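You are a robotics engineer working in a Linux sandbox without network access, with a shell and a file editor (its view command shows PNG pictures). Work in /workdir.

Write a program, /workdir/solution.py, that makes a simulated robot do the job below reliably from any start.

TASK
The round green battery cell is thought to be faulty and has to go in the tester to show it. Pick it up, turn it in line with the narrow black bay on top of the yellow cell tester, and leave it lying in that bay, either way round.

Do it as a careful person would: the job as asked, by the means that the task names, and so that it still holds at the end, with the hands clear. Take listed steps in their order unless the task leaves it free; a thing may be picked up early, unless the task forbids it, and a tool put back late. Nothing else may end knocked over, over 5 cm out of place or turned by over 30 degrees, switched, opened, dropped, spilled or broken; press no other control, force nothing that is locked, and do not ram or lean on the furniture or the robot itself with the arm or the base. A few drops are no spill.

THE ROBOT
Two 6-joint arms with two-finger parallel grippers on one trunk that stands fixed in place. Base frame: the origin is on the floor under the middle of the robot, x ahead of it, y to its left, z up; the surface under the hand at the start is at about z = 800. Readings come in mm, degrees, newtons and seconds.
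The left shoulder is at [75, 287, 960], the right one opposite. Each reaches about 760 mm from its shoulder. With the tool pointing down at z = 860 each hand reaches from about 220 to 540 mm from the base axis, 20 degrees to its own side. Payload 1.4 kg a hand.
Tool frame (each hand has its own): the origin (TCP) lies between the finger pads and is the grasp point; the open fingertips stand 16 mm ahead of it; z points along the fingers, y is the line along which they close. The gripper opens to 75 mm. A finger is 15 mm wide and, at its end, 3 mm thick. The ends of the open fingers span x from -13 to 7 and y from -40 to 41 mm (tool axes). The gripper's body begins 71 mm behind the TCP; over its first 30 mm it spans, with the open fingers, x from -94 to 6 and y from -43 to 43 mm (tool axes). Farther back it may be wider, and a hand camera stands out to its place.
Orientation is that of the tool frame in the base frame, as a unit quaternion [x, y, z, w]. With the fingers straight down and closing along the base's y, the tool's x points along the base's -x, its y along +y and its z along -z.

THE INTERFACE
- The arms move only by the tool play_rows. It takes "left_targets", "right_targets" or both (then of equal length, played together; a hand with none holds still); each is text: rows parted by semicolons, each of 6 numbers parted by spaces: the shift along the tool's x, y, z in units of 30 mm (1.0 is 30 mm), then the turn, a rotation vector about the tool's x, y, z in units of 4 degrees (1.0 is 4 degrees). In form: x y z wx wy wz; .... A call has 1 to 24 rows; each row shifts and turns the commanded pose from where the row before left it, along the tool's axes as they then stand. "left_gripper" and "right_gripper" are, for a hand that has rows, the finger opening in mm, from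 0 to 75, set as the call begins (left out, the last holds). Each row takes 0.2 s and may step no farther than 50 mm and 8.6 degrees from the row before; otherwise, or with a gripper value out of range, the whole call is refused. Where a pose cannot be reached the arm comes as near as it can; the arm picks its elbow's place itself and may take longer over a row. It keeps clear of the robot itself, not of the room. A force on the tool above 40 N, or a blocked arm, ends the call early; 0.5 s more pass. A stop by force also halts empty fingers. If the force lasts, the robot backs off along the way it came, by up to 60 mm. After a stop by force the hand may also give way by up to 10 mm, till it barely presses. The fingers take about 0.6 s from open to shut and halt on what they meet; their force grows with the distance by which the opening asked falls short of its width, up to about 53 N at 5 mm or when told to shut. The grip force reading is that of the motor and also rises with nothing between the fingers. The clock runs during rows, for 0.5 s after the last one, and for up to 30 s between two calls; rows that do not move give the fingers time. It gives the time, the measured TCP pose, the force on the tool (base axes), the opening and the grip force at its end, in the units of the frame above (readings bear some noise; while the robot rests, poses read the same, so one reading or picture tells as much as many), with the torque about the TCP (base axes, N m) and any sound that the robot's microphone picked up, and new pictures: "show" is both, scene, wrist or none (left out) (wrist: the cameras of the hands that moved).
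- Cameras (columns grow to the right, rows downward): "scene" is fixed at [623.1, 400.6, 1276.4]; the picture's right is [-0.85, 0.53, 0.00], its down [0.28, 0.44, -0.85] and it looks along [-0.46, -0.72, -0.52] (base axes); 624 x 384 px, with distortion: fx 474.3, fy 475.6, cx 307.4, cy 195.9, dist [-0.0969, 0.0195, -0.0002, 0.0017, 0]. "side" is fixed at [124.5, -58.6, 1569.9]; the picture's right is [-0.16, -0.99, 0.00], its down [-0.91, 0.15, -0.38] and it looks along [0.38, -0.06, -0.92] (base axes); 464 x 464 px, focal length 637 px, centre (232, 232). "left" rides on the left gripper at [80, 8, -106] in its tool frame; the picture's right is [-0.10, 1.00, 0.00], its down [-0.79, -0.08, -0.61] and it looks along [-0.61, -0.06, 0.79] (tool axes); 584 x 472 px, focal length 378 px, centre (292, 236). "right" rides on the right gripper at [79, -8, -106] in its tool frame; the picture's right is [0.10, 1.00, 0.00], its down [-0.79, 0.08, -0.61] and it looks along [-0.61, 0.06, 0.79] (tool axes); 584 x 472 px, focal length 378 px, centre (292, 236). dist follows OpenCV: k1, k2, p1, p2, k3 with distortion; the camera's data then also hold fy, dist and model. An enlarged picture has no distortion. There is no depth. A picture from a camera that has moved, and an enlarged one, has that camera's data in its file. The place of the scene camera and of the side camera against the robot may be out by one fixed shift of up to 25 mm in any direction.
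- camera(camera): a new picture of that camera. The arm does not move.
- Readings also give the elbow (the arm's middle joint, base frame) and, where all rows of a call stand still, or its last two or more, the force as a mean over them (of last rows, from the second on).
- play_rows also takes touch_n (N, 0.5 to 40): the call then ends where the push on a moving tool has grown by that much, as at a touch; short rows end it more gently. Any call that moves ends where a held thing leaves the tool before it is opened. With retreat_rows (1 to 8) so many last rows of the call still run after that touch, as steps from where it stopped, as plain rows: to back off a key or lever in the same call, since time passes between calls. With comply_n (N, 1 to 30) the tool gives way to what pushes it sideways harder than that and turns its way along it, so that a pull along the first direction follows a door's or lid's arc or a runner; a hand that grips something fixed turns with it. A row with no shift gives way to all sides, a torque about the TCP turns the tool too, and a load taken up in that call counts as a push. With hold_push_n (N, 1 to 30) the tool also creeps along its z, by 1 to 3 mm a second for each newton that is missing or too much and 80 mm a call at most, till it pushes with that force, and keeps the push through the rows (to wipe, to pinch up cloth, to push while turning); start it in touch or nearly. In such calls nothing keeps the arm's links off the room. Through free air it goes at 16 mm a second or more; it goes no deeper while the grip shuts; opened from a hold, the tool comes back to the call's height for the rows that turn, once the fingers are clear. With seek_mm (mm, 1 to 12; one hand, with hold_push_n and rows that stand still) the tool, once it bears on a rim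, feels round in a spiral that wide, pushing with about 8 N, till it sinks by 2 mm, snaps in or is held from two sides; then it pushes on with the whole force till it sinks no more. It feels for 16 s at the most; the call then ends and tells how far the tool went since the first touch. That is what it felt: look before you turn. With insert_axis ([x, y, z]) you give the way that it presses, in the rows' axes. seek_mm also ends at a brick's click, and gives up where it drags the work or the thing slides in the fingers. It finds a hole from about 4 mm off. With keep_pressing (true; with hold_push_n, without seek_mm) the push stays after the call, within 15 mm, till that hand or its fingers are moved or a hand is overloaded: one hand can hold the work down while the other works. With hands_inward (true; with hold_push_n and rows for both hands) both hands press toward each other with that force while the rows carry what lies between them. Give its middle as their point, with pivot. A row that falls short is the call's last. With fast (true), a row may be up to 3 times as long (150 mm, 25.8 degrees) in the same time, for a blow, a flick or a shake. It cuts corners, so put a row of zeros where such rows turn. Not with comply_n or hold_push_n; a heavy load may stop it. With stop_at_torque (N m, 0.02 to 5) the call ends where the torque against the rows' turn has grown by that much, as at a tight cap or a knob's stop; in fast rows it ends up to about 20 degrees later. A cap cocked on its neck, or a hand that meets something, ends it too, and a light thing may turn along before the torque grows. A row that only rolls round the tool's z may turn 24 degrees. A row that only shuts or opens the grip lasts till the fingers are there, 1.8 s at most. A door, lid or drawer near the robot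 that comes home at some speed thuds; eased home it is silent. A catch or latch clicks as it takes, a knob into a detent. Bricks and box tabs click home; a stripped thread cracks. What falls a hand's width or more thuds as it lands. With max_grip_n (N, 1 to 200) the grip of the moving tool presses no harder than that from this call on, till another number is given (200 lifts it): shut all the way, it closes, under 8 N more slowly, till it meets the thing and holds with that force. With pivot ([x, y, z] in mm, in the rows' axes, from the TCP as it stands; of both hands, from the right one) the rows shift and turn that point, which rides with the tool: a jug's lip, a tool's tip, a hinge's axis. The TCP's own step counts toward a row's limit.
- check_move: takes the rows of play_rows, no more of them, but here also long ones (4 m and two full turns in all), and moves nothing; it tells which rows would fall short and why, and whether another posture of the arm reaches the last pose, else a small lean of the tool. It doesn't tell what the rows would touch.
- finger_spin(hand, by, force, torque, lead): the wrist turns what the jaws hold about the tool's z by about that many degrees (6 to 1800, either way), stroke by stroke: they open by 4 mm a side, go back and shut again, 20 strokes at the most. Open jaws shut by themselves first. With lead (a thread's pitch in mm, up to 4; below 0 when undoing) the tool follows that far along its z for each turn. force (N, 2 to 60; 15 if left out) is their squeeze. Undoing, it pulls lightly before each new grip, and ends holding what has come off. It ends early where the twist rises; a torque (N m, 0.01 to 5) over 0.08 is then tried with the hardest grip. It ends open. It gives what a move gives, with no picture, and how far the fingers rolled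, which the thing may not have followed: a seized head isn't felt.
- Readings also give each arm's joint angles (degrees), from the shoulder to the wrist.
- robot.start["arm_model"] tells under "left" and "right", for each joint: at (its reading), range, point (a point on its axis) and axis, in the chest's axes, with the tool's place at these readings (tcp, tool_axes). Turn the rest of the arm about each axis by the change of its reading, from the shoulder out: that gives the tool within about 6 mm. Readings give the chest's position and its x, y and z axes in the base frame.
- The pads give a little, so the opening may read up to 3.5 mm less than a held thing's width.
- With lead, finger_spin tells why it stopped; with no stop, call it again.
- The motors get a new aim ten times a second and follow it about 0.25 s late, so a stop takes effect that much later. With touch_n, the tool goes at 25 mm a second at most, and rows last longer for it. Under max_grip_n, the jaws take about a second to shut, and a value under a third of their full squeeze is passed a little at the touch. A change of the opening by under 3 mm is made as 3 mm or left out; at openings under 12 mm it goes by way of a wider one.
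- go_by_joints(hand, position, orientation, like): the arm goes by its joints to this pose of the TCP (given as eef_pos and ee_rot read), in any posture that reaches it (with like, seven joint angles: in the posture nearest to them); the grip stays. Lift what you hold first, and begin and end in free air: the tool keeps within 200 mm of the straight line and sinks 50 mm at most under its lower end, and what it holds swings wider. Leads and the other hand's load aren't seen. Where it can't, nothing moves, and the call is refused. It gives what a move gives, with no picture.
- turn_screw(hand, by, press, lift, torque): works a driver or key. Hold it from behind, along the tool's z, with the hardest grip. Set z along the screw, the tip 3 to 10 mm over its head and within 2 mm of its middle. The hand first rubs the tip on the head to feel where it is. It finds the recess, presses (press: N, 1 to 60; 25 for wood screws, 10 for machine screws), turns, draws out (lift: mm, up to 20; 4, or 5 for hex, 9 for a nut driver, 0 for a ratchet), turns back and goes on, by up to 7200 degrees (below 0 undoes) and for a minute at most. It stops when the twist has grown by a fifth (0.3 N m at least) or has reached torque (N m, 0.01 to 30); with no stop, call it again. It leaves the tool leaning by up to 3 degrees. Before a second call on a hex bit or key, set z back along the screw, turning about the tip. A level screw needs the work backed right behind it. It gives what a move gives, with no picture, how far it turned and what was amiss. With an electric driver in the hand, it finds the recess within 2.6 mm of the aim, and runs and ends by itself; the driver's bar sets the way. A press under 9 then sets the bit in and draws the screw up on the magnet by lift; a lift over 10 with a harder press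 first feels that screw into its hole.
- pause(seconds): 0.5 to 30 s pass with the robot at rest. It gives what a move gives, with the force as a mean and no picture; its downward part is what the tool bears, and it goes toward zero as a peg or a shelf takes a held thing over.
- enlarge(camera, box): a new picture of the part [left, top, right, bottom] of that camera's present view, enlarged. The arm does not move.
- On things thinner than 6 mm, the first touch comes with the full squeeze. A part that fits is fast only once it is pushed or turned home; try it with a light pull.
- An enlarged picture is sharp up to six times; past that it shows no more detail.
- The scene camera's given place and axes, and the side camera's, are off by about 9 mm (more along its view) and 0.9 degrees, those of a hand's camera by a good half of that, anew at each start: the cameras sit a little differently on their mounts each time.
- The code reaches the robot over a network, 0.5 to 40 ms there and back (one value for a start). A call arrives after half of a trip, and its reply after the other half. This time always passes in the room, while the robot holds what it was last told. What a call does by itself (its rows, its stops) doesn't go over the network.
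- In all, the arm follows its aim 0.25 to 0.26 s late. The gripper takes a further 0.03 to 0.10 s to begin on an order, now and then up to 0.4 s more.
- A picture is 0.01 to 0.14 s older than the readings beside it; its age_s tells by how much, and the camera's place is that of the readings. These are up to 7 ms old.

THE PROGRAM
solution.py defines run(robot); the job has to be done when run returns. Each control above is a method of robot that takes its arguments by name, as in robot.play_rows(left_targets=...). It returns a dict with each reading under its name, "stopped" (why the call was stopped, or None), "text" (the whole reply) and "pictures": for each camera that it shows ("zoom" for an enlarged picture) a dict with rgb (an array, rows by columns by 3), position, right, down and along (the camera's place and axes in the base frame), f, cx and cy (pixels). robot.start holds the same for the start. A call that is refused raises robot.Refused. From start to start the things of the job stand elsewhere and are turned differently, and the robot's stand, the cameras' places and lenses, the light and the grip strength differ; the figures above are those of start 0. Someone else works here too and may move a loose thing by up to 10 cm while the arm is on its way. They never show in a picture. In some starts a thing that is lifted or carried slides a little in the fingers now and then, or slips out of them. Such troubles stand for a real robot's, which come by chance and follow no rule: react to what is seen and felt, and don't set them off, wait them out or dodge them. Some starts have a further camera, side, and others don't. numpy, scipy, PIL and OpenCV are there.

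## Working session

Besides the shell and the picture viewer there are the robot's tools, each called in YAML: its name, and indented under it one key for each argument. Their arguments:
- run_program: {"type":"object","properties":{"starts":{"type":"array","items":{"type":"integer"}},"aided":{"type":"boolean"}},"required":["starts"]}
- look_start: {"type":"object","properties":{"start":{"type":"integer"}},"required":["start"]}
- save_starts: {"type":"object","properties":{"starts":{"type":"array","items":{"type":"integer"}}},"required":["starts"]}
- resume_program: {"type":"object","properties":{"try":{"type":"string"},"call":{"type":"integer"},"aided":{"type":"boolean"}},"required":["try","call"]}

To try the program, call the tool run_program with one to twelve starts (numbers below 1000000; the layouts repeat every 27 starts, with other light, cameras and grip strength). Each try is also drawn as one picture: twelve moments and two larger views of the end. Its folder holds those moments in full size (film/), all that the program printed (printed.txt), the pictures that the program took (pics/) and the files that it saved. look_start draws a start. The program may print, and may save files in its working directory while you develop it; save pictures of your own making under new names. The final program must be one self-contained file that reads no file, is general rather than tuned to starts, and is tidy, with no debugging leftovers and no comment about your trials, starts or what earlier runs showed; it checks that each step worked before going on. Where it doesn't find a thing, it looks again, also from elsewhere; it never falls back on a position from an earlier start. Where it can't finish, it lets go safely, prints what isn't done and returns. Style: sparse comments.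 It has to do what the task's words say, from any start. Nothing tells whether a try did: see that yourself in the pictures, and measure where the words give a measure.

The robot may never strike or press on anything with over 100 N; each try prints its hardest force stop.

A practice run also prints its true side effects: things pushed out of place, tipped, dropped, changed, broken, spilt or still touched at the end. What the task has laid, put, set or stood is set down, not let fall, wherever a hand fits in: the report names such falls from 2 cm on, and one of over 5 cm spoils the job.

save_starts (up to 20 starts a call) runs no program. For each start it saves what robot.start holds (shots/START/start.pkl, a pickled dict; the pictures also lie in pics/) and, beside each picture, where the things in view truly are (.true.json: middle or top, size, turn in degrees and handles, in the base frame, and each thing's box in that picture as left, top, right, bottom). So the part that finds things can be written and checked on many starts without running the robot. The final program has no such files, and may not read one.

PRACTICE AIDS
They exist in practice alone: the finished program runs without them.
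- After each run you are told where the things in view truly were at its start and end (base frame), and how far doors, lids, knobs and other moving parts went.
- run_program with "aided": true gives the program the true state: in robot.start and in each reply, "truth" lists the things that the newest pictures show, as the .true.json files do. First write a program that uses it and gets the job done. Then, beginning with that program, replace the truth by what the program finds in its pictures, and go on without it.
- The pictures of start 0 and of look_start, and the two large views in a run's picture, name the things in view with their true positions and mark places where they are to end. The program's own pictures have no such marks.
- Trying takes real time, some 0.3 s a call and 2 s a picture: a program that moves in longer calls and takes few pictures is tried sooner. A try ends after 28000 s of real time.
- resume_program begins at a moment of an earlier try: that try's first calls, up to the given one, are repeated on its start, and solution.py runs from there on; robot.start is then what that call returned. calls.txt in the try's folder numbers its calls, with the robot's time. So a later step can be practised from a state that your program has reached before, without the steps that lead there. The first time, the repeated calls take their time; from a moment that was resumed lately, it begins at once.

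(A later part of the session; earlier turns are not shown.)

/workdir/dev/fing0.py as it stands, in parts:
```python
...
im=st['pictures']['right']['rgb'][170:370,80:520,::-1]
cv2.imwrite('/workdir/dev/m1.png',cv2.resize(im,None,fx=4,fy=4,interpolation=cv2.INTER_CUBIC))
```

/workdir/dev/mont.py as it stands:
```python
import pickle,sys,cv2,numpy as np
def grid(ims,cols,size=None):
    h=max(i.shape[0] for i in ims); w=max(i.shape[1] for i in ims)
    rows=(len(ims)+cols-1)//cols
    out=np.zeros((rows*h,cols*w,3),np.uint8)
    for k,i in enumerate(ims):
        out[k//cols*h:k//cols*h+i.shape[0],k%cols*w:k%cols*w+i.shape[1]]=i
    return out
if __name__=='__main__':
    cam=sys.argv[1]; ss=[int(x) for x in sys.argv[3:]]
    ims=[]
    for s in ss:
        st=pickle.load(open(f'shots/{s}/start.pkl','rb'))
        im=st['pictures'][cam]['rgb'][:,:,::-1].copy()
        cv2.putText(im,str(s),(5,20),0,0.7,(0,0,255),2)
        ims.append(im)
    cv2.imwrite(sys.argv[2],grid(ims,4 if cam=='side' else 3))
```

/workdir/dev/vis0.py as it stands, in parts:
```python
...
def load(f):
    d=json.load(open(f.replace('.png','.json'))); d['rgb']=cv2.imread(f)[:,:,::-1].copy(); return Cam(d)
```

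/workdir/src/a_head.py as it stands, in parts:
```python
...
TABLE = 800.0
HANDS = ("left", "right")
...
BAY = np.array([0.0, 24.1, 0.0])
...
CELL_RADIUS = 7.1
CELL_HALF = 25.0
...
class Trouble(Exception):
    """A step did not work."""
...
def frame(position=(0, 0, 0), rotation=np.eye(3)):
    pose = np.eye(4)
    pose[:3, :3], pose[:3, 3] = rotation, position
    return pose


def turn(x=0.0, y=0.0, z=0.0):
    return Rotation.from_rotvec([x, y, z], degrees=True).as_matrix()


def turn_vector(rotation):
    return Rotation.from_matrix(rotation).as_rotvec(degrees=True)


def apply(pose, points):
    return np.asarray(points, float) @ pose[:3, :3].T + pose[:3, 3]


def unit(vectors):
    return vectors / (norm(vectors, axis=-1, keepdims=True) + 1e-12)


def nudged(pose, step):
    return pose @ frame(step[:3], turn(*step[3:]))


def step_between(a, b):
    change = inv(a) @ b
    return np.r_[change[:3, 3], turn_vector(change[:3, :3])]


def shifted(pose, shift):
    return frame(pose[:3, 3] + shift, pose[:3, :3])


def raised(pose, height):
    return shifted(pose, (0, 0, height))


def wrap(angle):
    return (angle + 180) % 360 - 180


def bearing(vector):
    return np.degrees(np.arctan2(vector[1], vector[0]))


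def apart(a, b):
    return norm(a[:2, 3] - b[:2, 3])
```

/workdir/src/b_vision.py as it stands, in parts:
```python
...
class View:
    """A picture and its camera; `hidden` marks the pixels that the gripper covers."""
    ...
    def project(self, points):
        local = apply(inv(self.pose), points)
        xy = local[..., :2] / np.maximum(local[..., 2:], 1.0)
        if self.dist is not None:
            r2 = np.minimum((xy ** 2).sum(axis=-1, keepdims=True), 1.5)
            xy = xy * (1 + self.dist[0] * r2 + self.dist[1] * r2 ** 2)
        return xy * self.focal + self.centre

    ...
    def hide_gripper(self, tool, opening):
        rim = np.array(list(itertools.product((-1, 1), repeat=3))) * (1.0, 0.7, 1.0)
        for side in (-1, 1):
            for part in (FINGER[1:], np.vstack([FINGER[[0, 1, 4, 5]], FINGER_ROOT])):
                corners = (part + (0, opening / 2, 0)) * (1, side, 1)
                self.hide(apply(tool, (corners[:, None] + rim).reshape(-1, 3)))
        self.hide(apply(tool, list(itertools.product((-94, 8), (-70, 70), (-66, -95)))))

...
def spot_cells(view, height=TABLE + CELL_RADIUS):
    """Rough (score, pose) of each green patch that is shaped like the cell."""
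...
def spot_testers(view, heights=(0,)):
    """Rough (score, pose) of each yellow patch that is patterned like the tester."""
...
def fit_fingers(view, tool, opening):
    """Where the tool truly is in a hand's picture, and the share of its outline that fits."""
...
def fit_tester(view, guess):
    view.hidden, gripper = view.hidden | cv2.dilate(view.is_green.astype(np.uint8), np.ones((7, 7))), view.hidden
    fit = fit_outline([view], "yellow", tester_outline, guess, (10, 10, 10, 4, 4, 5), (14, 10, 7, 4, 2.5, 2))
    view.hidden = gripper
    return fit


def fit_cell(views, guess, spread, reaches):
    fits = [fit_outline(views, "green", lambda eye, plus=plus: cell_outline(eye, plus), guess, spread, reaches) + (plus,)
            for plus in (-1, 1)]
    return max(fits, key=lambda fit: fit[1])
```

```bash
cd /workdir; cat > src/c_arm.py <<'EOF'
# Arms

REAL_JOINTS = [0, 1, 3, 4, 5, 6]
SLACK = np.array([0.15, 0.55, 0.35, 0.15, 0.5, 0.4]) * 0.75  # how far friction lets each joint trail


class Arm:
    """One arm: its kinematics, its commanded pose, its last readings and its camera."""

    def __init__(self, robot, side):
        self.robot, self.side = robot, side
        start, model = robot.start, robot.start["arm_model"][side]
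        chest = frame(start["chest position"], np.array(start["chest axes"]).T)
        self.rest = np.array(model["at"], float)[REAL_JOINTS]
        self.limits = np.array(model["range"], float)[REAL_JOINTS]
        self.pivots = apply(chest, np.array(model["point"])[REAL_JOINTS])
        self.axes = unit(np.array(model["axis"])[REAL_JOINTS] @ chest[:3, :3].T)
        self.rest_pose = chest @ frame(model["tcp"], Rotation.from_matrix(np.array(model["tool_axes"]).T).as_matrix())
        self.read(start)
        self.command, self.slack = self.pose, np.zeros(6)
        self.mount = inv(self.pose) @ View(start["pictures"][side]).pose
        self.calibrated = False

    def read(self, reply):
        side = self.side
        self.pose = frame(reply[side + "_eef_pos"], Rotation.from_quat(reply[side + "_ee_rot"]).as_matrix())
        self.joints = self.solve(self.pose, np.array(reply[side + "_joint angles"], float)[REAL_JOINTS])[0]
        self.opening = reply[side + "_opening"]
        self.force = np.array(reply[side + "_contact_force"], float)
        self.reply = reply  #DBG

    def forward(self, joints):
        """The tool's pose, and its change per degree of each joint."""
        pose, axes, pivots = np.eye(4), [], []
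        rotations = Rotation.from_rotvec(self.axes * (joints - self.rest)[:, None], degrees=True).as_matrix()
        for axis, pivot, rotation in zip(self.axes, self.pivots, rotations):
            axes.append(pose[:3, :3] @ axis)
            pivots.append(apply(pose, pivot))
            pose = pose @ frame(pivot - rotation @ pivot, rotation)
        pose = pose @ self.rest_pose
        return pose, np.c_[np.radians(np.cross(axes, pose[:3, 3] - pivots)), axes].T

    def solve(self, pose, joints=None):
        """Joint angles for a pose, and their room to the joints' limits (below 0 if out of reach)."""
        if joints is None:
            joints = self.seed(pose)
        weights = np.array([1, 1, 1, 4, 4, 4.0])
        for _ in range(30):
            now, slope = self.forward(joints)
            miss = np.r_[pose[:3, 3] - now[:3, 3], turn_vector(pose[:3, :3] @ now[:3, :3].T)] * weights
            if norm(miss) < 0.02:
                room = np.minimum(joints - self.limits[:, 0], self.limits[:, 1] - joints)
                return joints, (room * (1, 1, 0.4, 1, 1, 1)).min()
            slope = slope * weights[:, None]
            step = np.linalg.solve(slope.T @ slope + 0.01 * np.eye(6), slope.T @ miss)
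            joints = np.clip(joints + step * min(1, 25 / abs(step).max()), *self.limits.T)
        return joints, -norm(miss)

    def seed(self, pose):
        def swing(p):
            return bearing(p[:3, 3] - self.pivots[0])

        def roll(p):
            return wrap(bearing(p[:3, 1]) - 90 - swing(p))

        joints = self.rest.copy()
        joints[0] += wrap(swing(pose) - swing(self.rest_pose)) * np.sign(self.axes[0, 2])
        joints[5] += (roll(pose) - roll(self.rest_pose)) * np.sign(self.axes[5, 2])
        return np.clip(joints, *self.limits.T)

    def room(self, *poses):
        return min(self.solve(pose)[1] for pose in poses)

    def play(self, commands, **options):
        """Play commanded poses as rows. Gives why they ended early, or None."""
        for first in range(0, len(commands), 24):
            poses = [self.command] + commands[first:first + 24]
            rows = [step_between(a, b) / (30, 30, 30, 4, 4, 4) for a, b in zip(poses, poses[1:])]
            text = "; ".join(" ".join(f"{value:.5f}" for value in row) for row in rows)
            reply = self.robot.play_rows(**{self.side + "_targets": text}, **options)
            self.read(reply)
            self.command = poses[-1]
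            LOG.append((self.side, self.command, {k: v for k, v in reply.items() if k != "pictures"}))  #DBG
            if reply["stopped"] or "out of reach" in reply["text"]:
                dbg("STOP", reply["stopped"], [l for l in reply["text"].split("\n") if not l.startswith(("left_", "right_", "chest", "time_s"))])  #DBG
                self.command, self.slack = self.pose, np.zeros(6)
                return reply["stopped"] or "out of reach"
        return None

    def move(self, target, stride=30.0):
        """Go straight to a pose, leading each joint by what it trails."""
        before = self.joints
        goal, room = self.solve(target, before if norm(step_between(self.pose, target)[3:]) < 30 else None)
        if room < -3:
            raise Trouble("a pose is out of the arm's reach")
        shift = target[:3, 3] - self.pose[:3, 3]
        count = int(max(norm(shift) / stride, abs(goal - before)[3:].sum() / 6, abs(goal - before)[0] / 5)) + 1
        asked = self.solve(self.command, before)[0]
        sag = asked - before - self.slack
        joints, slack, commands = before, self.slack, []
        for part in np.arange(1, count + 1) / count:
            between = before + part * (goal - before)
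            pose = frame(self.pose[:3, 3] + part * shift, self.forward(between)[0][:3, :3])
            joints, last = self.solve(pose, between)[0], joints
            slack = np.where(abs(joints - last) > SLACK / 4, np.sign(joints - last) * SLACK, slack)
            lead = np.clip(joints + sag + slack, self.limits[:, 0] + 0.5, self.limits[:, 1] - 0.5)
            commands += steps_to(commands[-1] if commands else self.command, self.forward(lead)[0])
        stopped = self.play(commands + commands[-1:])
        if stopped:
            raise Trouble(f"the move was stopped ({stopped})")
        went = self.joints - before
        taken_up = np.clip(self.slack + lead - asked - went, -SLACK, SLACK)
        self.slack = np.where(abs(went) > 0.2, slack, taken_up)
        dbg("   move", count, "err", (self.pose[:3, 3] - target[:3, 3]).round(1), step_between(target, self.pose)[3:].round(1), "need", (goal - before).round(2), "went", went.round(2), "lag", (lead - self.joints).round(2), "F", self.force, level=2)  #DBG

    def settle(self, target, tolerance=0.6, stride=30.0):
        for _ in range(7):
            self.move(target, stride)
            miss = step_between(self.pose, target)
            if norm(miss[:3]) < tolerance and norm(miss[3:]) < 1.3 * tolerance:
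                break

    def push(self, shift):
        """Shift the command without regard to where the tool gets."""
        return self.play(steps_to(self.command, shifted(self.command, shift), 3.0) + [shifted(self.command, shift)])

    def grip(self, opening):
        self.play([self.command] * 5, **{self.side + "_gripper": float(opening)})

    def jump(self, pose):
        reply = self.robot.go_by_joints(hand=self.side, position=pose[:3, 3].tolist(),
                                        orientation=Rotation.from_matrix(pose[:3, :3]).as_quat().tolist())
        self.read(reply)
        self.command, self.slack = pose, np.zeros(6)

    def view(self, picture):
        view = View(picture, self.pose @ self.mount)
        view.hide_gripper(self.pose, self.opening)
        SHOTS.append(dict(picture=picture, tool=self.pose, mount=self.mount, opening=self.opening, tag=TAG[0]))  #DBG
        return view

    def look(self):
        picture = self.robot.camera(camera=self.side)["pictures"][self.side]
        if not self.calibrated and self.opening > 60:
            camera = self.pose @ self.mount
            tool, share = fit_fingers(View(picture, camera), self.pose, self.opening)
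            dbg("fingers", step_between(self.pose, tool).round(2), round(share, 2))  #DBG
            if share > 0.55:
                self.mount, self.calibrated = inv(tool) @ camera, share > 0.75
        return self.view(picture)

    def zoom(self, view, points):
        """An enlarged picture of the part of the view that holds these points."""
        size, pixels = np.array(view.rgb.shape[1::-1]), view.project(points)
        half = size / 2 * np.clip(((np.ptp(pixels, axis=0) + 16) / size).max(), 0.25, 1)
        middle = np.clip((pixels.min(axis=0) + pixels.max(axis=0)) / 2, half, size - half)
        box = [int(round(value)) for value in (*(middle - half), *(middle + half))]
        return self.view(self.robot.enlarge(camera=self.side, box=box)["pictures"]["zoom"])


def steps_to(start, end, stride=45.0):
    step = step_between(start, end)
    count = int(max(norm(step[:3]) / stride, norm(step[3:]) / 8)) + 1
    return [nudged(start, step * k / count) for k in range(1, count + 1)]


EOF
cat > src/b0_dbg.py <<'EOF'
import pickle  #DBG
np.set_printoptions(suppress=True, linewidth=200)  #DBG
LOG, SHOTS, TAG, LINES = [], [], [""], []  #DBG
def dbg(*a, level=1):  #DBG
    LINES.append(" ".join(str(x) for x in a))  #DBG
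def dump():  #DBG
    open("dbg.txt", "w").write("\n".join(LINES) + "\n")  #DBG
    pickle.dump((LOG, SHOTS), open("log.pkl", "wb"))  #DBG
def ps(T): return f"{T[:3, 3].round(2)} {Rotation.from_matrix(T[:3, :3]).as_euler('xyz', degrees=True).round(1)}"  #DBG
EOF
cat > dev/build.sh <<'EOF'
cd /workdir
if [ "$1" = final ]; then cat src/a_head.py src/b_vision.py src/c_arm.py src/d_job.py | grep -v '#DBG' > solution.py; else cat src/a_head.py src/b0_dbg.py src/b_vision.py src/c_arm.py src/d_job.py $1 > solution.py; fi
EOF
cat > src/d_job.py <<'EOF'
# The job

TIP_CORNER = np.array([6.4, 0.0, 15.0])  # the fingertip's lowest corner when the tool leans forward
BITE = 3.5  # how far the tips reach below the cell's axis
STRADDLE = 30.0
CELL_BOX = np.array(list(itertools.product((-CELL_HALF, CELL_HALF), *[(-CELL_RADIUS, CELL_RADIUS)] * 2)))


def level(pose, flip=0):
    return frame(pose[:3, 3], turn(z=bearing(pose[:3, 0]) + flip))


def grasp(cell, lean, bite=BITE):
    """The tool's pose round a cell, leaning toward the cell's x."""
    rotation = turn(y=-lean) @ np.diag([-1.0, 1, -1])
    corner = np.array([0.18 * lean - 7.9, 0, -bite])
    return cell @ frame(corner - rotation @ TIP_CORNER, rotation)


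def backed(tool, distance):
    return nudged(tool, (0, 0, -distance, 0, 0, 0))


def in_bay(tester, flip, height=CELL_RADIUS):
    return tester @ frame(BAY + (0, 0, height), turn(z=flip))


def strongest(sightings):
    """The sighting that most others agree with, moved to their middle."""
    if not sightings:
        return None
    groups = [[(score, other) for score, other in sightings if apart(pose, other) < 60] for _, pose in sightings]
    group = max(groups, key=lambda members: sum(score for score, _ in members))
    middle = np.average([pose[:3, 3] for _, pose in group], axis=0, weights=[score ** 3 for score, _ in group])
    return frame(middle, max(group, key=lambda member: member[0])[1][:3, :3])


class Job:
    def __init__(self, robot):
        self.robot = robot
        self.arms = [Arm(robot, side) for side in HANDS]
        self.tester = self.cell = None

    def survey(self):
        views = []
        for name, picture in self.robot.start["pictures"].items():
            views.append(self.arms[HANDS.index(name)].view(picture) if name in HANDS else View(picture))
        self.tester = strongest([s for view in views for s in spot_testers(view)])
        self.cell = strongest([s for view in views for s in spot_cells(view)])

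    def plan(self):
        options = []
        for arm, lean in itertools.product(self.arms, range(0, 46, 5)):
            picks = [(arm.room(tool, raised(tool, 45)), flip) for flip in (0, 180) for tool in [grasp(level(self.cell, flip), lean)]]
            places = [(arm.room(tool, raised(tool, 25)), flip) for flip in (0, 180) for tool in [grasp(in_bay(level(self.tester), flip), lean)]]
            room = min(max(picks)[0], max(places)[0])
            options.append((4 * min(room, 10) - lean + 0.1 * room, arm.side, lean, max(picks)[1], max(places)[1], room))
        _, side, self.lean, flip, self.flip, room = max(options)
        self.arm = self.arms[HANDS.index(side)]
        self.cell = level(self.cell, flip)
        dbg("plan", side, self.lean, flip, self.flip, room, "tester", ps(self.tester), "cell", ps(self.cell))  #DBG

    def park(self, arm):
        outward = np.sign(arm.pivots[0, 1])
        arm.jump(frame((arm.pivots[0, 0] + 200, arm.pivots[0, 1] + 30 * outward, TABLE + 170), np.diag([-1.0, 1, -1])))

    def viewpoint(self, thing, distance):
        for lean in range(self.lean, 61, 5):
            pose = backed(grasp(thing, lean), distance)
            if self.arm.room(pose) > 3:
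                return pose
        raise Trouble("the hand cannot get a view")

    def sight_tester(self, view, tracking):
        guesses = [self.tester] if tracking else []
        for attempt in range(2):
            for guess in guesses:
                pose, share, count = fit_tester(view, guess)
                dbg("tester", ps(pose), round(share, 2), count)  #DBG
                if share > 0.6 and count > 60:
                    self.tester = pose
                    return True
            if attempt == 0:
                guesses = [pose for _, pose in spot_testers(view, range(-24, 25, 8))]
        return False

    def sight_cell(self, view, guess):
        rough = fit_cell([view], guess, (8, 8, 8, 1, 3, 6), (14, 9, 6, 4, 3))
        close = self.arm.zoom(view, apply(rough[0], CELL_BOX))
        fine = fit_cell([close], rough[0], (4, 4, 4, 1, 4, 4), (8, 5, 4))
        dbg("cell", ps(rough[0]), round(rough[1], 2), rough[3], "|", ps(fine[0]), round(fine[1], 2), fine[3])  #DBG
        return fine[0] if fine[1] > 0.6 else None

    def held_frame(self, cell):
        tool = self.arm.pose
        x = cell[:3, 0] * np.sign(cell[:3, 0] @ (tool[:3, 2] - tool[:3, 0]))
        z = unit(np.cross(x, tool[:3, 1]))
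        return frame(cell[:3, 3], np.c_[x, np.cross(z, x), z])

    def pick(self):
        arm = self.arm
        arm.move(self.viewpoint(self.cell, 90))
        TAG[0] = "cell90"  #DBG
        view = arm.look()
        spot = strongest(spot_cells(view))
        spot = level(spot, 180 * (spot[:3, 0] @ self.cell[:3, 0] < 0))
        self.cell = self.sight_cell(view, spot)
        arm.grip(STRADDLE)
        for distance in (28, 0, 0):
            goal = grasp(level(self.cell), self.lean)
            arm.settle(backed(goal, distance), 1.5 if distance else 0.7, 15)
            TAG[0] = f"cell{distance}"  #DBG
            self.cell = self.sight_cell(arm.look(), self.cell)
            miss = step_between(grasp(level(self.cell), self.lean), arm.pose)
            dbg("miss", miss.round(1))  #DBG
            if distance == 0 and norm(miss[:3]) < 1.5:
                break
        arm.grip(0)
        dbg("gripped", arm.opening, arm.reply[arm.side + "_finger_force"], arm.force)  #DBG
        self.held = inv(arm.pose) @ self.held_frame(self.cell)
        TAG[0] = "gripped"  #DBG
        self.held = inv(arm.pose) @ self.held_frame(self.sight_cell(arm.look(), arm.pose @ self.held))
        dbg("held", ps(self.held))  #DBG
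        arm.settle(raised(arm.pose, 45), 2, 12)
        TAG[0] = "lifted"  #DBG
        self.held = inv(arm.pose) @ self.held_frame(self.sight_cell(arm.look(), arm.pose @ self.held))
        dbg("held", ps(self.held), arm.opening)  #DBG

    def gauge(self):
        arm = self.arm
        view = arm.look()
        if not self.sight_tester(view, True):
            raise Trouble("tester lost")
        self.held = inv(arm.pose) @ self.held_frame(self.sight_cell(view, arm.pose @ self.held))
        rel = inv(in_bay(self.tester, self.flip, 0)) @ arm.pose @ self.held
        dbg("REL", ps(rel), "held", ps(self.held), "open", arm.opening, "F", arm.force)  #DBG
        return rel

    def over_bay(self, height):
        arm = self.arm
        target = in_bay(self.tester, self.flip, height) @ inv(self.held)
        upright = level(self.tester)[:3, :3] @ self.tester[:3, :3].T
        return frame(arm.pose[:3, 3] + upright @ (target[:3, 3] - arm.pose[:3, 3]), target[:3, :3])

    def place(self):
        arm = self.arm
        arm.settle(in_bay(self.tester, self.flip, 32) @ inv(self.held), 2, 20)
        TAG[0] = "over"  #DBG
        rel = self.gauge()
        for height in (24, 24, 20):
            arm.settle(self.over_bay(height), 0.5, 8)
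            rel = self.gauge()
        arm.move(self.over_bay(12), 3)
        TAG[0] = "in"  #DBG
        rel = self.gauge()
        for k in range(5):
            arm.push((0, 0, -4))
            dbg("push", arm.pose[:3, 3].round(1), (arm.command[:3, 3] - arm.pose[:3, 3]).round(1))  #DBG
            rel = self.gauge()
        arm.push((0, 0, 15))
        rel = self.gauge()
        arm.grip(22)
        dbg("opened", arm.opening, arm.reply[arm.side + "_finger_force"])  #DBG
        TAG[0] = "open"  #DBG
        rel = self.gauge()
        self.cell = arm.pose @ self.held
        arm.settle(raised(arm.pose, 25), 2, 8)
        arm.grip(75)
        base = arm.pose
        TAG[0] = "seated"  #DBG
        for shift in ((0, 0, 0), (0, 25, 0), (0, -25, 0), (-20, 0, 15)):
            arm.move(shifted(base, shift))
            view = arm.look()
            self.sight_tester(view, True)
            cell = self.sight_cell(view, in_bay(self.tester, self.flip))
            dbg("SEAT", cell is not None and ps(inv(in_bay(self.tester, self.flip, 0)) @ cell))  #DBG

    def run(self):
        self.survey()
        self.plan()
        self.park(self.arms[self.arm is self.arms[0]])
        self.arm.move(self.viewpoint(in_bay(level(self.tester), self.flip), 90))
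        TAG[0] = "tester90"  #DBG
        self.sight_tester(self.arm.look(), False)
        self.arm.move(backed(in_bay(self.tester, self.flip) @ grasp(np.eye(4), self.lean), 40))
        TAG[0] = "tester40"  #DBG
        self.sight_tester(self.arm.look(), True)
        self.arm.move(backed(self.arm.pose, 40))
        self.pick()
        self.place()


def run(robot):
    try:
        Job(robot).run()
    finally:
        dump()  #DBG
EOF
sh dev/build.sh; cat > dev/t_plan.py <<'EOF'
import sys,pickle,time; sys.path[:0]=['/workdir','/workdir/dev']
from solution import *
class R: pass
for s in range(27):
    r=R(); r.start=pickle.load(open(f'/workdir/shots/{s}/start.pkl','rb')); t=time.time()
    j=Job(r); j.survey(); j.plan(); print(s,LINES[-1],round(time.time()-t,1))
EOF
python3 dev/t_plan.py
```

```text
0 plan right 5 0 0 9.41834548312248 tester [455.54 -37.78 822.  ] [0. 0. 0.] cell [ 459.72 -187.43  807.1 ] [ 0.   0.  71.7] 1.4
1 plan right 10 0 0 12.2821320891385 tester [438.9   11.92 822.  ] [0. 0. 0.] cell [385.47 -97.73 807.1 ] [ 0.   0.  71.6] 1.2
2 plan right 10 180 0 15.297337077425105 tester [466.21 -32.28 822.  ] [0. 0. 0.] cell [ 321.45 -123.85  807.1 ] [ 0.  0. -9.] 1.2
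3 plan left 0 180 0 20.956177471200302 tester [342.95  50.28 822.  ] [0. 0. 0.] cell [223.2   67.07 807.1 ] [   0.     0.  -121.4] 1.1
4 plan right 15 0 0 17.33799524053889 tester [501.26 -63.19 822.  ] [0. 0. 0.] cell [391.9  -74.87 807.1 ] [  0.    0.  121.5] 1.1
5 plan right 0 180 0 9.861229320646899 tester [445.79 -71.31 822.  ] [0. 0. 0.] cell [373.98 -96.86 807.1 ] [0.  0.  3.2] 1.2
6 plan right 10 180 0 13.164749018781492 tester [476.31 -38.31 822.  ] [0. 0. 0.] cell [ 347.63 -167.09  807.1 ] [  0.    0.  -43.3] 1.1
7 plan right 0 180 0 15.767308417626225 tester [337.32  -6.31 822.  ] [0. 0. 0.] cell [ 264.18 -169.92  807.1 ] [  0.    0.  -50.5] 1.2
8 plan left 5 180 0 9.609530066446837 tester [499.23  66.25 822.  ] [0. 0. 0.] cell [363.54 -40.44 807.1 ] [ 0.   0.  -1.9] 1.2
9 plan left 10 180 0 18.74891576668197 tester [429.74  61.97 822.  ] [0. 0. 0.] cell [370.67 -78.86 807.1 ] [  0.    0.  -15.9] 1.2
10 plan left 10 0 0 -75.03596854908476 tester [631.87 116.82 822.  ] [0. 0. 0.] cell [604.35  17.15 807.1 ] [ 0.   0.  63.6] 1.5
11 plan left 0 180 0 20.834127310855123 tester [353.5   57.52 822.  ] [0. 0. 0.] cell [262.64 -68.66 807.1 ] [  0.    0.  -33.3] 1.1
12 plan left 0 180 0 25.895278493833814 tester [374.11  67.93 822.  ] [0. 0. 0.] cell [279.16  79.66 807.1 ] [  0.    0.  -71.8] 1.1
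13 plan left 10 180 0 18.742924555523096 tester [460.19  -5.51 822.  ] [0. 0. 0.] cell [318.15 -67.77 807.1 ] [   0.     0.  -106.6] 1.2
14 plan left 0 0 0 19.02597082354282 tester [360.76  62.96 822.  ] [0. 0. 0.] cell [366.74 -61.35 807.1 ] [ 0.   0.  52.1] 1.0
15 plan right 10 180 0 17.672694019991464 tester [ 499.54 -100.98  822.  ] [0. 0. 0.] cell [411.36 -86.83 807.1 ] [  0.    0.  -33.4] 1.1
16 plan right 0 180 0 17.40617066952926 tester [398.03 -44.2  822.  ] [0. 0. 0.] cell [ 298.83 -124.81  807.1 ] [0.  0.  5.3] 1.1
17 plan left 0 180 0 20.32509740824611 tester [384.48  50.44 822.  ] [0. 0. 0.] cell [281.63 -88.31 807.1 ] [   0.     0.  -133.3] 1.1
18 plan left 10 180 0 18.70806112898198 tester [503.45  68.97 822.  ] [0. 0. 0.] cell [322.68  97.45 807.1 ] [  0.    0.  -80.6] 1.2
19 plan right 10 180 0 13.345254190563011 tester [435.17  12.78 822.  ] [0. 0. 0.] cell [409.01 -88.47 807.1 ] [ 0.   0.  19.4] 1.3
20 plan right 30 180 0 13.980700072671889 tester [539.11  -2.16 822.  ] [0. 0. 0.] cell [ 397.46 -124.65  807.1 ] [ 0.   0.  34.9] 1.3
21 plan left 0 180 0 21.593823233756808 tester [419.42  66.59 822.  ] [0. 0. 0.] cell [213.93  50.43 807.1 ] [  0.    0.  -98.4] 1.3
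22 plan left 0 180 0 24.313753270792105 tester [422.52 109.35 822.  ] [0. 0. 0.] cell [308.18   1.59 807.1 ] [ 0.   0.  16.3] 1.3
23 plan right 5 180 0 13.347482984650227 tester [462.73 -64.25 822.  ] [0. 0. 0.] cell [ 228.51 -108.74  807.1 ] [ 0.   0.  31.3] 1.2
24 plan left 0 0 0 12.810015065842975 tester [378.97  58.86 822.  ] [0. 0. 0.] cell [350.43 -93.43 807.1 ] [   0.    0. -144.] 1.3
25 plan right 0 0 0 9.334002113716437 tester [454.69 -83.84 822.  ] [0. 0. 0.] cell [312.86 -47.86 807.1 ] [  0.    0.  117.5] 1.3
26 plan left 5 180 0 17.328898215515466 tester [466.62  43.82 822.  ] [0. 0. 0.] cell [391.79 116.71 807.1 ] [  0.    0.  -87.8] 1.2
```

run_program:
  starts: [3]

```text
start 3: the program crashed; ended at 34 s after 36 calls; force stops 0; side effects: none; picture: runs/008_start3/film.png
truly, at the start (base frame, mm): rechargeable cell middle [232.0, 71.0, 807.0], turned -122.0 degrees; tester bay top [357.0, 84.0, 822.0], turned 0.0 degrees; tester spring contact middle [332.0, 84.0, 829.0], slid to -0.0 (shut 0.0, open 4.0); load test button middle [384.0, 40.0, 825.0], slid to -0.0 (shut 0.0, open 3.0); cell tester middle [357.0, 60.0, 817.0], turned 0.0 degrees; rechargeable cell middle [237.0, -150.0, 807.0], turned -90.0 degrees; parts scale tare button middle [489.0, 205.0, 819.0], slid to -0.0 (shut 0.0, open 2.0); parts scale middle [575.0, 260.0, 809.0], turned -90.0 degrees; direction pad middle [527.0, -148.0, 806.0], turned -90.0 degrees; compartment divider middle [539.0, -193.0, 821.0], turned -90.0 degrees; direction pad middle [544.0, -174.0, 806.0], turned -65.0 degrees; flex film bag middle [559.0, -218.0, 841.0], its own corners [[534.0, -181.0, 842.0], [538.0, -258.0, 837.0], [577.0, -248.0, 842.0], [586.0, -184.0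, 841.0]], 100% lying open; parts dish middle [560.0, 460.0, 821.0], turned -90.0 degrees; flex film bag middle [566.0, -227.0, 840.0], its own corners [[531.0, -176.0, 841.0], [534.0, -273.0, 835.0], [598.0, -276.0, 841.0], [602.0, -183.0, 837.0]], 100% lying open; battery cover middle [584.0, -201.0, 805.0], turned -91.0 degrees; organiser lid middle [587.0, -253.0, 849.0], turned to -0.0 degrees (shut 0.0, open 185.0)
truly, at the end (base frame, mm): rechargeable cell middle [232.0, 71.0, 807.0], turned -122.0 degrees; tester bay top [357.0, 84.0, 822.0], turned 0.0 degrees; tester spring contact middle [332.0, 84.0, 829.0], slid to -0.0 (shut 0.0, open 4.0); cell tester middle [357.0, 60.0, 817.0], turned 0.0 degrees; load test button middle [384.0, 40.0, 825.0], slid to -0.0 (shut 0.0, open 3.0); rechargeable cell middle [237.0, -150.0, 807.0], turned -90.0 degrees; parts scale tare button middle [489.0, 205.0, 819.0], slid to -0.0 (shut 0.0, open 2.0); compartment divider middle [539.0, -309.0, 821.0], turned -90.0 degrees; large two-key contact pad middle [533.0, -338.0, 806.0], turned -90.0 degrees; wide four-key contact pad middle [545.0, -340.0, 803.0], turned -90.0 degrees; round four-way contact pad middle [548.0, -293.0, 803.0], turned -90.0 degrees; diamond four-key contact pad middle [551.0, -347.0, 805.0], turned -90.0 degrees; compartment divider middle [539.0, -193.0, 821.0], turned -90.0 degrees; flex film bag middle [559.0, -218.0, 841.0], its own corners [[534.0, -181.0, 842.0], [538.0, -258.0, 837.0], [577.0, -248.0, 842.0], [586.0, -184.0, 841.0]], 100% lying open; flex film bag middle [566.0, -227.0, 840.0], its own corners [[531.0, -176.0, 841.0], [534.0, -273.0, 835.0], [598.0, -276.0, 841.0], [602.0, -183.0, 837.0]], 100% lying open; glossy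 ribbed trigger middle [580.0, -293.0, 834.0], turned -90.0 degrees
truly, parts that move: tester spring contact slides from 0 (shut) to 4 (open) mm: -0 at the start, -0 to -0 on the way, -0 at the end; load test button slides from 0 (shut) to 3 (open) mm: -0 at the start, -0 to -0 on the way, -0 at the end; parts scale tare button slides from 0 (shut) to 2 (open) mm: -0 at the start, -0 to -0 on the way, -0 at the end; organiser lid turns from 0 (shut) to 185 (open) degrees: -0 at the start, -0 to -0 on the way, -0 at the end
Traceback (most recent call last):
  File "solution.py", line 737, in run
    Job(robot).run()
    ~~~~~~~~~~~~~~^^
  File "solution.py", line 731, in run
    self.pick()
    ~~~~~~~~~^^
  File "solution.py", line 656, in pick
    miss = step_between(grasp(level(self.cell), self.lean), arm.pose)
                              ~~~~~^^^^^^^^^^^
  File "solution.py", line 552, in level
    return frame(pose[:3, 3], turn(z=bearing(pose[:3, 0]) + flip))
                 ~~~~^^^^^^^
TypeError: 'NoneType' object is not subscriptable
```

```bash
cd /workdir; cat runs/008_start3/dbg.txt; ls runs/008_start3/pics; cat > dev/shots.py <<'EOF'
import sys,pickle,cv2,numpy as np; sys.path[:0]=['/workdir/dev']
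from mont import grid
L,S=pickle.load(open(sys.argv[1]+'/log.pkl','rb'))
idx=[int(x) for x in sys.argv[2:]] or range(len(S))
ims=[]
for i in idx:
    s=S[i]; im=s['picture']['rgb'][:,:,::-1].copy(); cv2.putText(im,f"{i} {s['tag']}",(5,20),0,.7,(0,0,255),2); ims.append(im)
g=grid(ims,3 if len(ims)<=9 else 4 if len(ims)<=16 else 6)
if g.shape[1]>1900: g=cv2.resize(g,None,fx=1900/g.shape[1],fy=1900/g.shape[1],interpolation=cv2.INTER_AREA)
cv2.imwrite('/workdir/dev/m1.png',g); print(len(S),[s['tag'] for s in S])
EOF
python3 dev/shots.py runs/008_start3
```

```text
plan left 0 180 0 20.956177471200302 tester [342.95  50.28 822.  ] [0. 0. 0.] cell [223.2   67.07 807.1 ] [   0.     0.  -121.4]
   move 7 err [-1.8 -0.4  2.3] [ 0.3  0.3 -0.2] need [ 24.47  23.09 -16.34  -6.65  -0.13  24.59] went [ 24.44  22.82 -16.4   -6.24  -0.61  24.78] lag [ 0.15  0.68 -0.2  -0.3   0.48  0.1 ] F [-3.5  3.5 -1.6]
fingers [12.01 -2.67 -7.06 -0.27  0.09  0.57] 1.0
tester [356.71  52.18 823.33] [-1.3 -1.  -2.6] 0.9 309
   move 3 err [ 1.6 -0.  -0.3] [-0.1 -0.4  0.1] need [ -1.49   3.16   6.87 -11.65  -0.15  -4.32] went [ -1.48   3.18   6.84 -11.94   0.13  -4.45] lag [-0.09  0.65  0.36 -0.24  0.2  -0.37] F [-0.3 -0.1  0.3]
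tester [357.23  54.03 823.55] [-1.2 -0.9 -2.4] 0.92 309
   move 2 err [-1.7  0.9 -3.8] [-0.6  0.5  0.2] need [-0.03 -1.98 -6.2   8.19 -0.   -0.03] went [ 0.11 -1.61 -5.84  8.14  0.25 -0.12] lag [-0.23 -0.55 -0.53  0.03 -0.05 -0.28] F [-0.5 -0.3 -1.6]
   move 17 err [ 2.  -0.8  0.9] [-0.3 -0.3 -0.2] need [ 29.03 -20.32  29.63  -8.17   0.1  -89.36] went [ 28.69 -20.43  29.49  -8.38  -0.   -89.51] lag [ 0.33 -0.43  0.13  0.02  0.06 -0.22] F [-2.3  1.6  0.2]
cell [231.54  57.22 809.65] [  -0.    -1.7 -124.6] 1.0 1 | [231.75  57.29 809.64] [  -0.    -6.  -124.4] 0.82 1
   move 5 err [-1.4 -0.   2.2] [-0.1 -0.2 -0.3] need [ -0.21   7.36   5.78 -12.56  -0.01  -3.11] went [ -0.07   6.84   5.86 -12.36  -0.13  -2.63] lag [-0.24  0.86  0.12 -0.1   0.05 -0.59] F [-0.6 -1.3  1.5]
   move 1 err [ 0.6  1.2 -1. ] [0.3 0.7 0.1] need [-0.14  0.51 -0.08 -0.2   0.11 -0.49] went [-0.09  1.   -0.32  0.12  0.57 -0.5 ] lag [-0.29  0.38 -0.17 -0.42  0.03 -0.58] F [-1.4  3.1 -0.3]
   move 1 err [-0.5 -1.2 -1.5] [ 0.2 -0.3  0.2] need [-0.05 -0.48  0.23 -0.32 -0.46  0.01] went [-0.04 -0.19  0.19 -0.57 -0.8  -0.14] lag [-0.3  -0.74  0.4  -0.18 -0.38 -0.42] F [ 1.6 -3.2 -1.1]
   move 1 err [-1.1  2.2 -0.2] [ 0.4  0.2 -0.2] need [-0.01 -0.29  0.05  0.24  0.34  0.16] went [-0.04 -0.32  0.19  0.58  0.34  0.32] lag [-0.28 -0.71  0.26 -0.3   0.38 -0.14] F [ 0.9 -0.9 -2.1]
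   move 1 err [ 1.7 -0.6 -0.5] [-0.4  0.   0.3] need [ 0.02  0.03 -0.15 -0.34 -0.   -0.16] went [-0.06  0.03  0.   -0.84  0.23 -0.57] lag [-0.19 -0.71 -0.27 -0.03  0.15 -0.34] F [-0.3 -0.9 -1.7]
   move 1 err [-1.4 -0.2 -0.1] [ 0.3 -0.5 -0.2] need [ 0.08 -0.   -0.15  0.5  -0.22  0.41] went [ 0.01 -0.09 -0.09  0.53 -0.8   0.52] lag [ 0.   -0.63 -0.32  0.16 -0.03  0.15] F [ 0.9 -0.3 -0.5]
cell [231.01  57.56 807.82] [  -0.    -5.2 -124.1] 0.97 1 | [231.17  57.95 806.74] [  -0.1   -5.7 -124. ] 0.8 -1
miss [ -1.2  -0.2 -30.8   0.3  -0.5   0.2]
   move 3 err [1.4 0.  1. ] [-0.4  0.  -0.1] need [ 0.09  3.73  3.24 -6.98  0.57  0.24] went [-0.02  3.48  3.35 -7.17  0.8   0.23] lag [0.11 0.37 0.1  0.13 0.5  0.16] F [-0.5  0.4  1.5]
   move 1 err [ 0.5 -0.4  0.9] [-0.2  0.1  0. ] need [ 0.11  0.25 -0.11  0.2  -0.23  0.01] went [ 0.19  0.17 -0.2   0.26  0.    0.09] lag [ 0.03  0.45 -0.34  0.3  -0.48  0.09] F [-1.6  2.2  1.7]
   move 1 err [ 0.8 -0.3  0.8] [-0.1 -0.1 -0.1] need [-0.08  0.08  0.09 -0.06 -0.23 -0.07] went [-0.18  0.01 -0.04  0.02 -0.23 -0.08] lag [-0.01  0.51  0.23 -0.   -0.48  0.1 ] F [-1.2  2.3  1.7]
   move 1 err [ 1.  -0.2  0.8] [-0.1 -0.1 -0.3] need [ 0.11  0.07  0.13 -0.08  0.    0.01] went [-0.05  0.02 -0.03  0.01 -0.    0.1 ] lag [ 0.27  0.56  0.38 -0.09 -0.48  0.01] F [-1.4  0.8  3.2]
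   move 1 err [ 1.  -0.2  0.8] [-0.1 -0.1 -0.3] need [ 0.16  0.05  0.16 -0.09  0.   -0.09] went [0. 0. 0. 0. 0. 0.] lag [ 0.43  0.61  0.54 -0.18 -0.48 -0.53] F [-1.9  1.6  3.3]
   move 1 err [ 1.  -0.2  0.8] [-0.1 -0.1 -0.3] need [ 0.16  0.05  0.16 -0.09  0.   -0.09] went [0. 0. 0. 0. 0. 0.] lag [ 0.59  0.65  0.7  -0.27 -0.48 -0.63] F [-1.7  1.4  2.1]
   move 1 err [ 1.  -0.2  0.8] [-0.1 -0.1 -0.3] need [ 0.16  0.05  0.16 -0.09  0.   -0.09] went [0. 0. 0. 0. 0. 0.] lag [ 0.75  0.7   0.86 -0.36 -0.48 -0.72] F [-0.8  2.5  4.3]
cell [230.51  57.77 807.36] [  -0.1   -4.1 -123.5] 0.71 1 | [230.58  58.14 808.  ] [  -0.1   -4.6 -124. ] 0.67 1
miss [ 0.6  1.5  0.5 -0.1 -0.1 -0.2]
   move 1 err [ 0.9 -0.7 -0.1] [-0.3 -0.   0.1] need [ 0.23 -0.19  0.15  0.16  0.    0.04] went [ 0.22 -0.18  0.16 -0.09  0.11 -0.04] lag [ 0.76 -0.14  0.85  0.11 -0.6  -0.64] F [ 2.2 -2.9  0.1]
   move 1 err [ 0.8 -0.5 -0.2] [-0.1 -0.1 -0.2] need [ 0.02 -0.02 -0.    0.25 -0.11  0.09] went [-0.08  0.09 -0.11  0.14 -0.11  0.18] lag [ 0.86 -0.24  0.96  0.22 -0.6  -0.21] F [ 1.9 -2.9 -0.5]
   move 1 err [-0.8  1.2  0.1] [0.5 0.1 0.2] need [ 0.1  -0.1   0.1   0.11 -0.   -0.09] went [ 0.08 -0.05  0.02  0.6  -0.11 -0.33] lag [ 0.88 -0.3   1.04 -0.26 -0.48 -0.48] F [-0.5 -0.9 -0.3]
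   move 1 err [-0.6  0.8  0.1] [-0.1  0.1 -0.4] need [ 0.02 -0.06  0.08 -0.48  0.11  0.24] went [ 0.08 -0.19  0.27 -0.54  0.23  0.75] lag [ 0.81 -0.17  0.86 -0.43  0.04 -0.39] F [ 1.7 -2.   0.2]
   move 1 err [-0.   1.3 -0.3] [ 0.3  0.  -0. ] need [-0.06  0.13 -0.18  0.05 -0.11 -0.51] went [-0.23  0.14 -0.11  0.2  -0.23 -0.65] lag [ 0.83  0.52  0.26 -0.36 -0.6  -0.85] F [0.1 0.4 1.7]
   move 1 err [-0.6  0.4  0. ] [ 0.1  0.1 -0.2] need [ 0.17 -0.01 -0.08 -0.15  0.11  0.14] went [ 0.22 -0.01 -0.06 -0.04  0.11  0.38] lag [ 1.    0.52  0.24 -0.54  0.15 -0.49] F [-0.5  1.5  1. ]
   move 1 err [-0.3  0.9 -0.2] [0.1 0.2 0.1] need [-0.05  0.   -0.02 -0.1   0.   -0.24] went [-0.01  0.04  0.03  0.04  0.11 -0.27] lag [ 0.73  0.48  0.2  -0.68  0.04 -1.06] F [-1.6  2.5  0.7]
cell [230.41  57.32 807.93] [  -0.1   -3.3 -123.4] 0.8 1 | [227.54  53.65 804.05] [  -0.1    4.7 -124. ] 0.47 -1
000_left.json
000_left.png
000_right.json
000_right.png
000_scene.json
000_scene.png
000_side.json
000_side.png
003_left.json
003_left.png
006_left.json
006_left.png
010_left.json
010_left.png
011_zoom.json
011_zoom.png
020_left.json
020_left.png
021_zoom.json
021_zoom.png
030_left.json
030_left.png
031_zoom.json
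031_zoom.png
041_left.json
041_left.png
042_zoom.json
042_zoom.png
12 ['', '', 'tester90', 'tester40', 'cell90', 'cell90', 'cell28', 'cell28', 'cell0', 'cell0', 'cell0', 'cell0']
```

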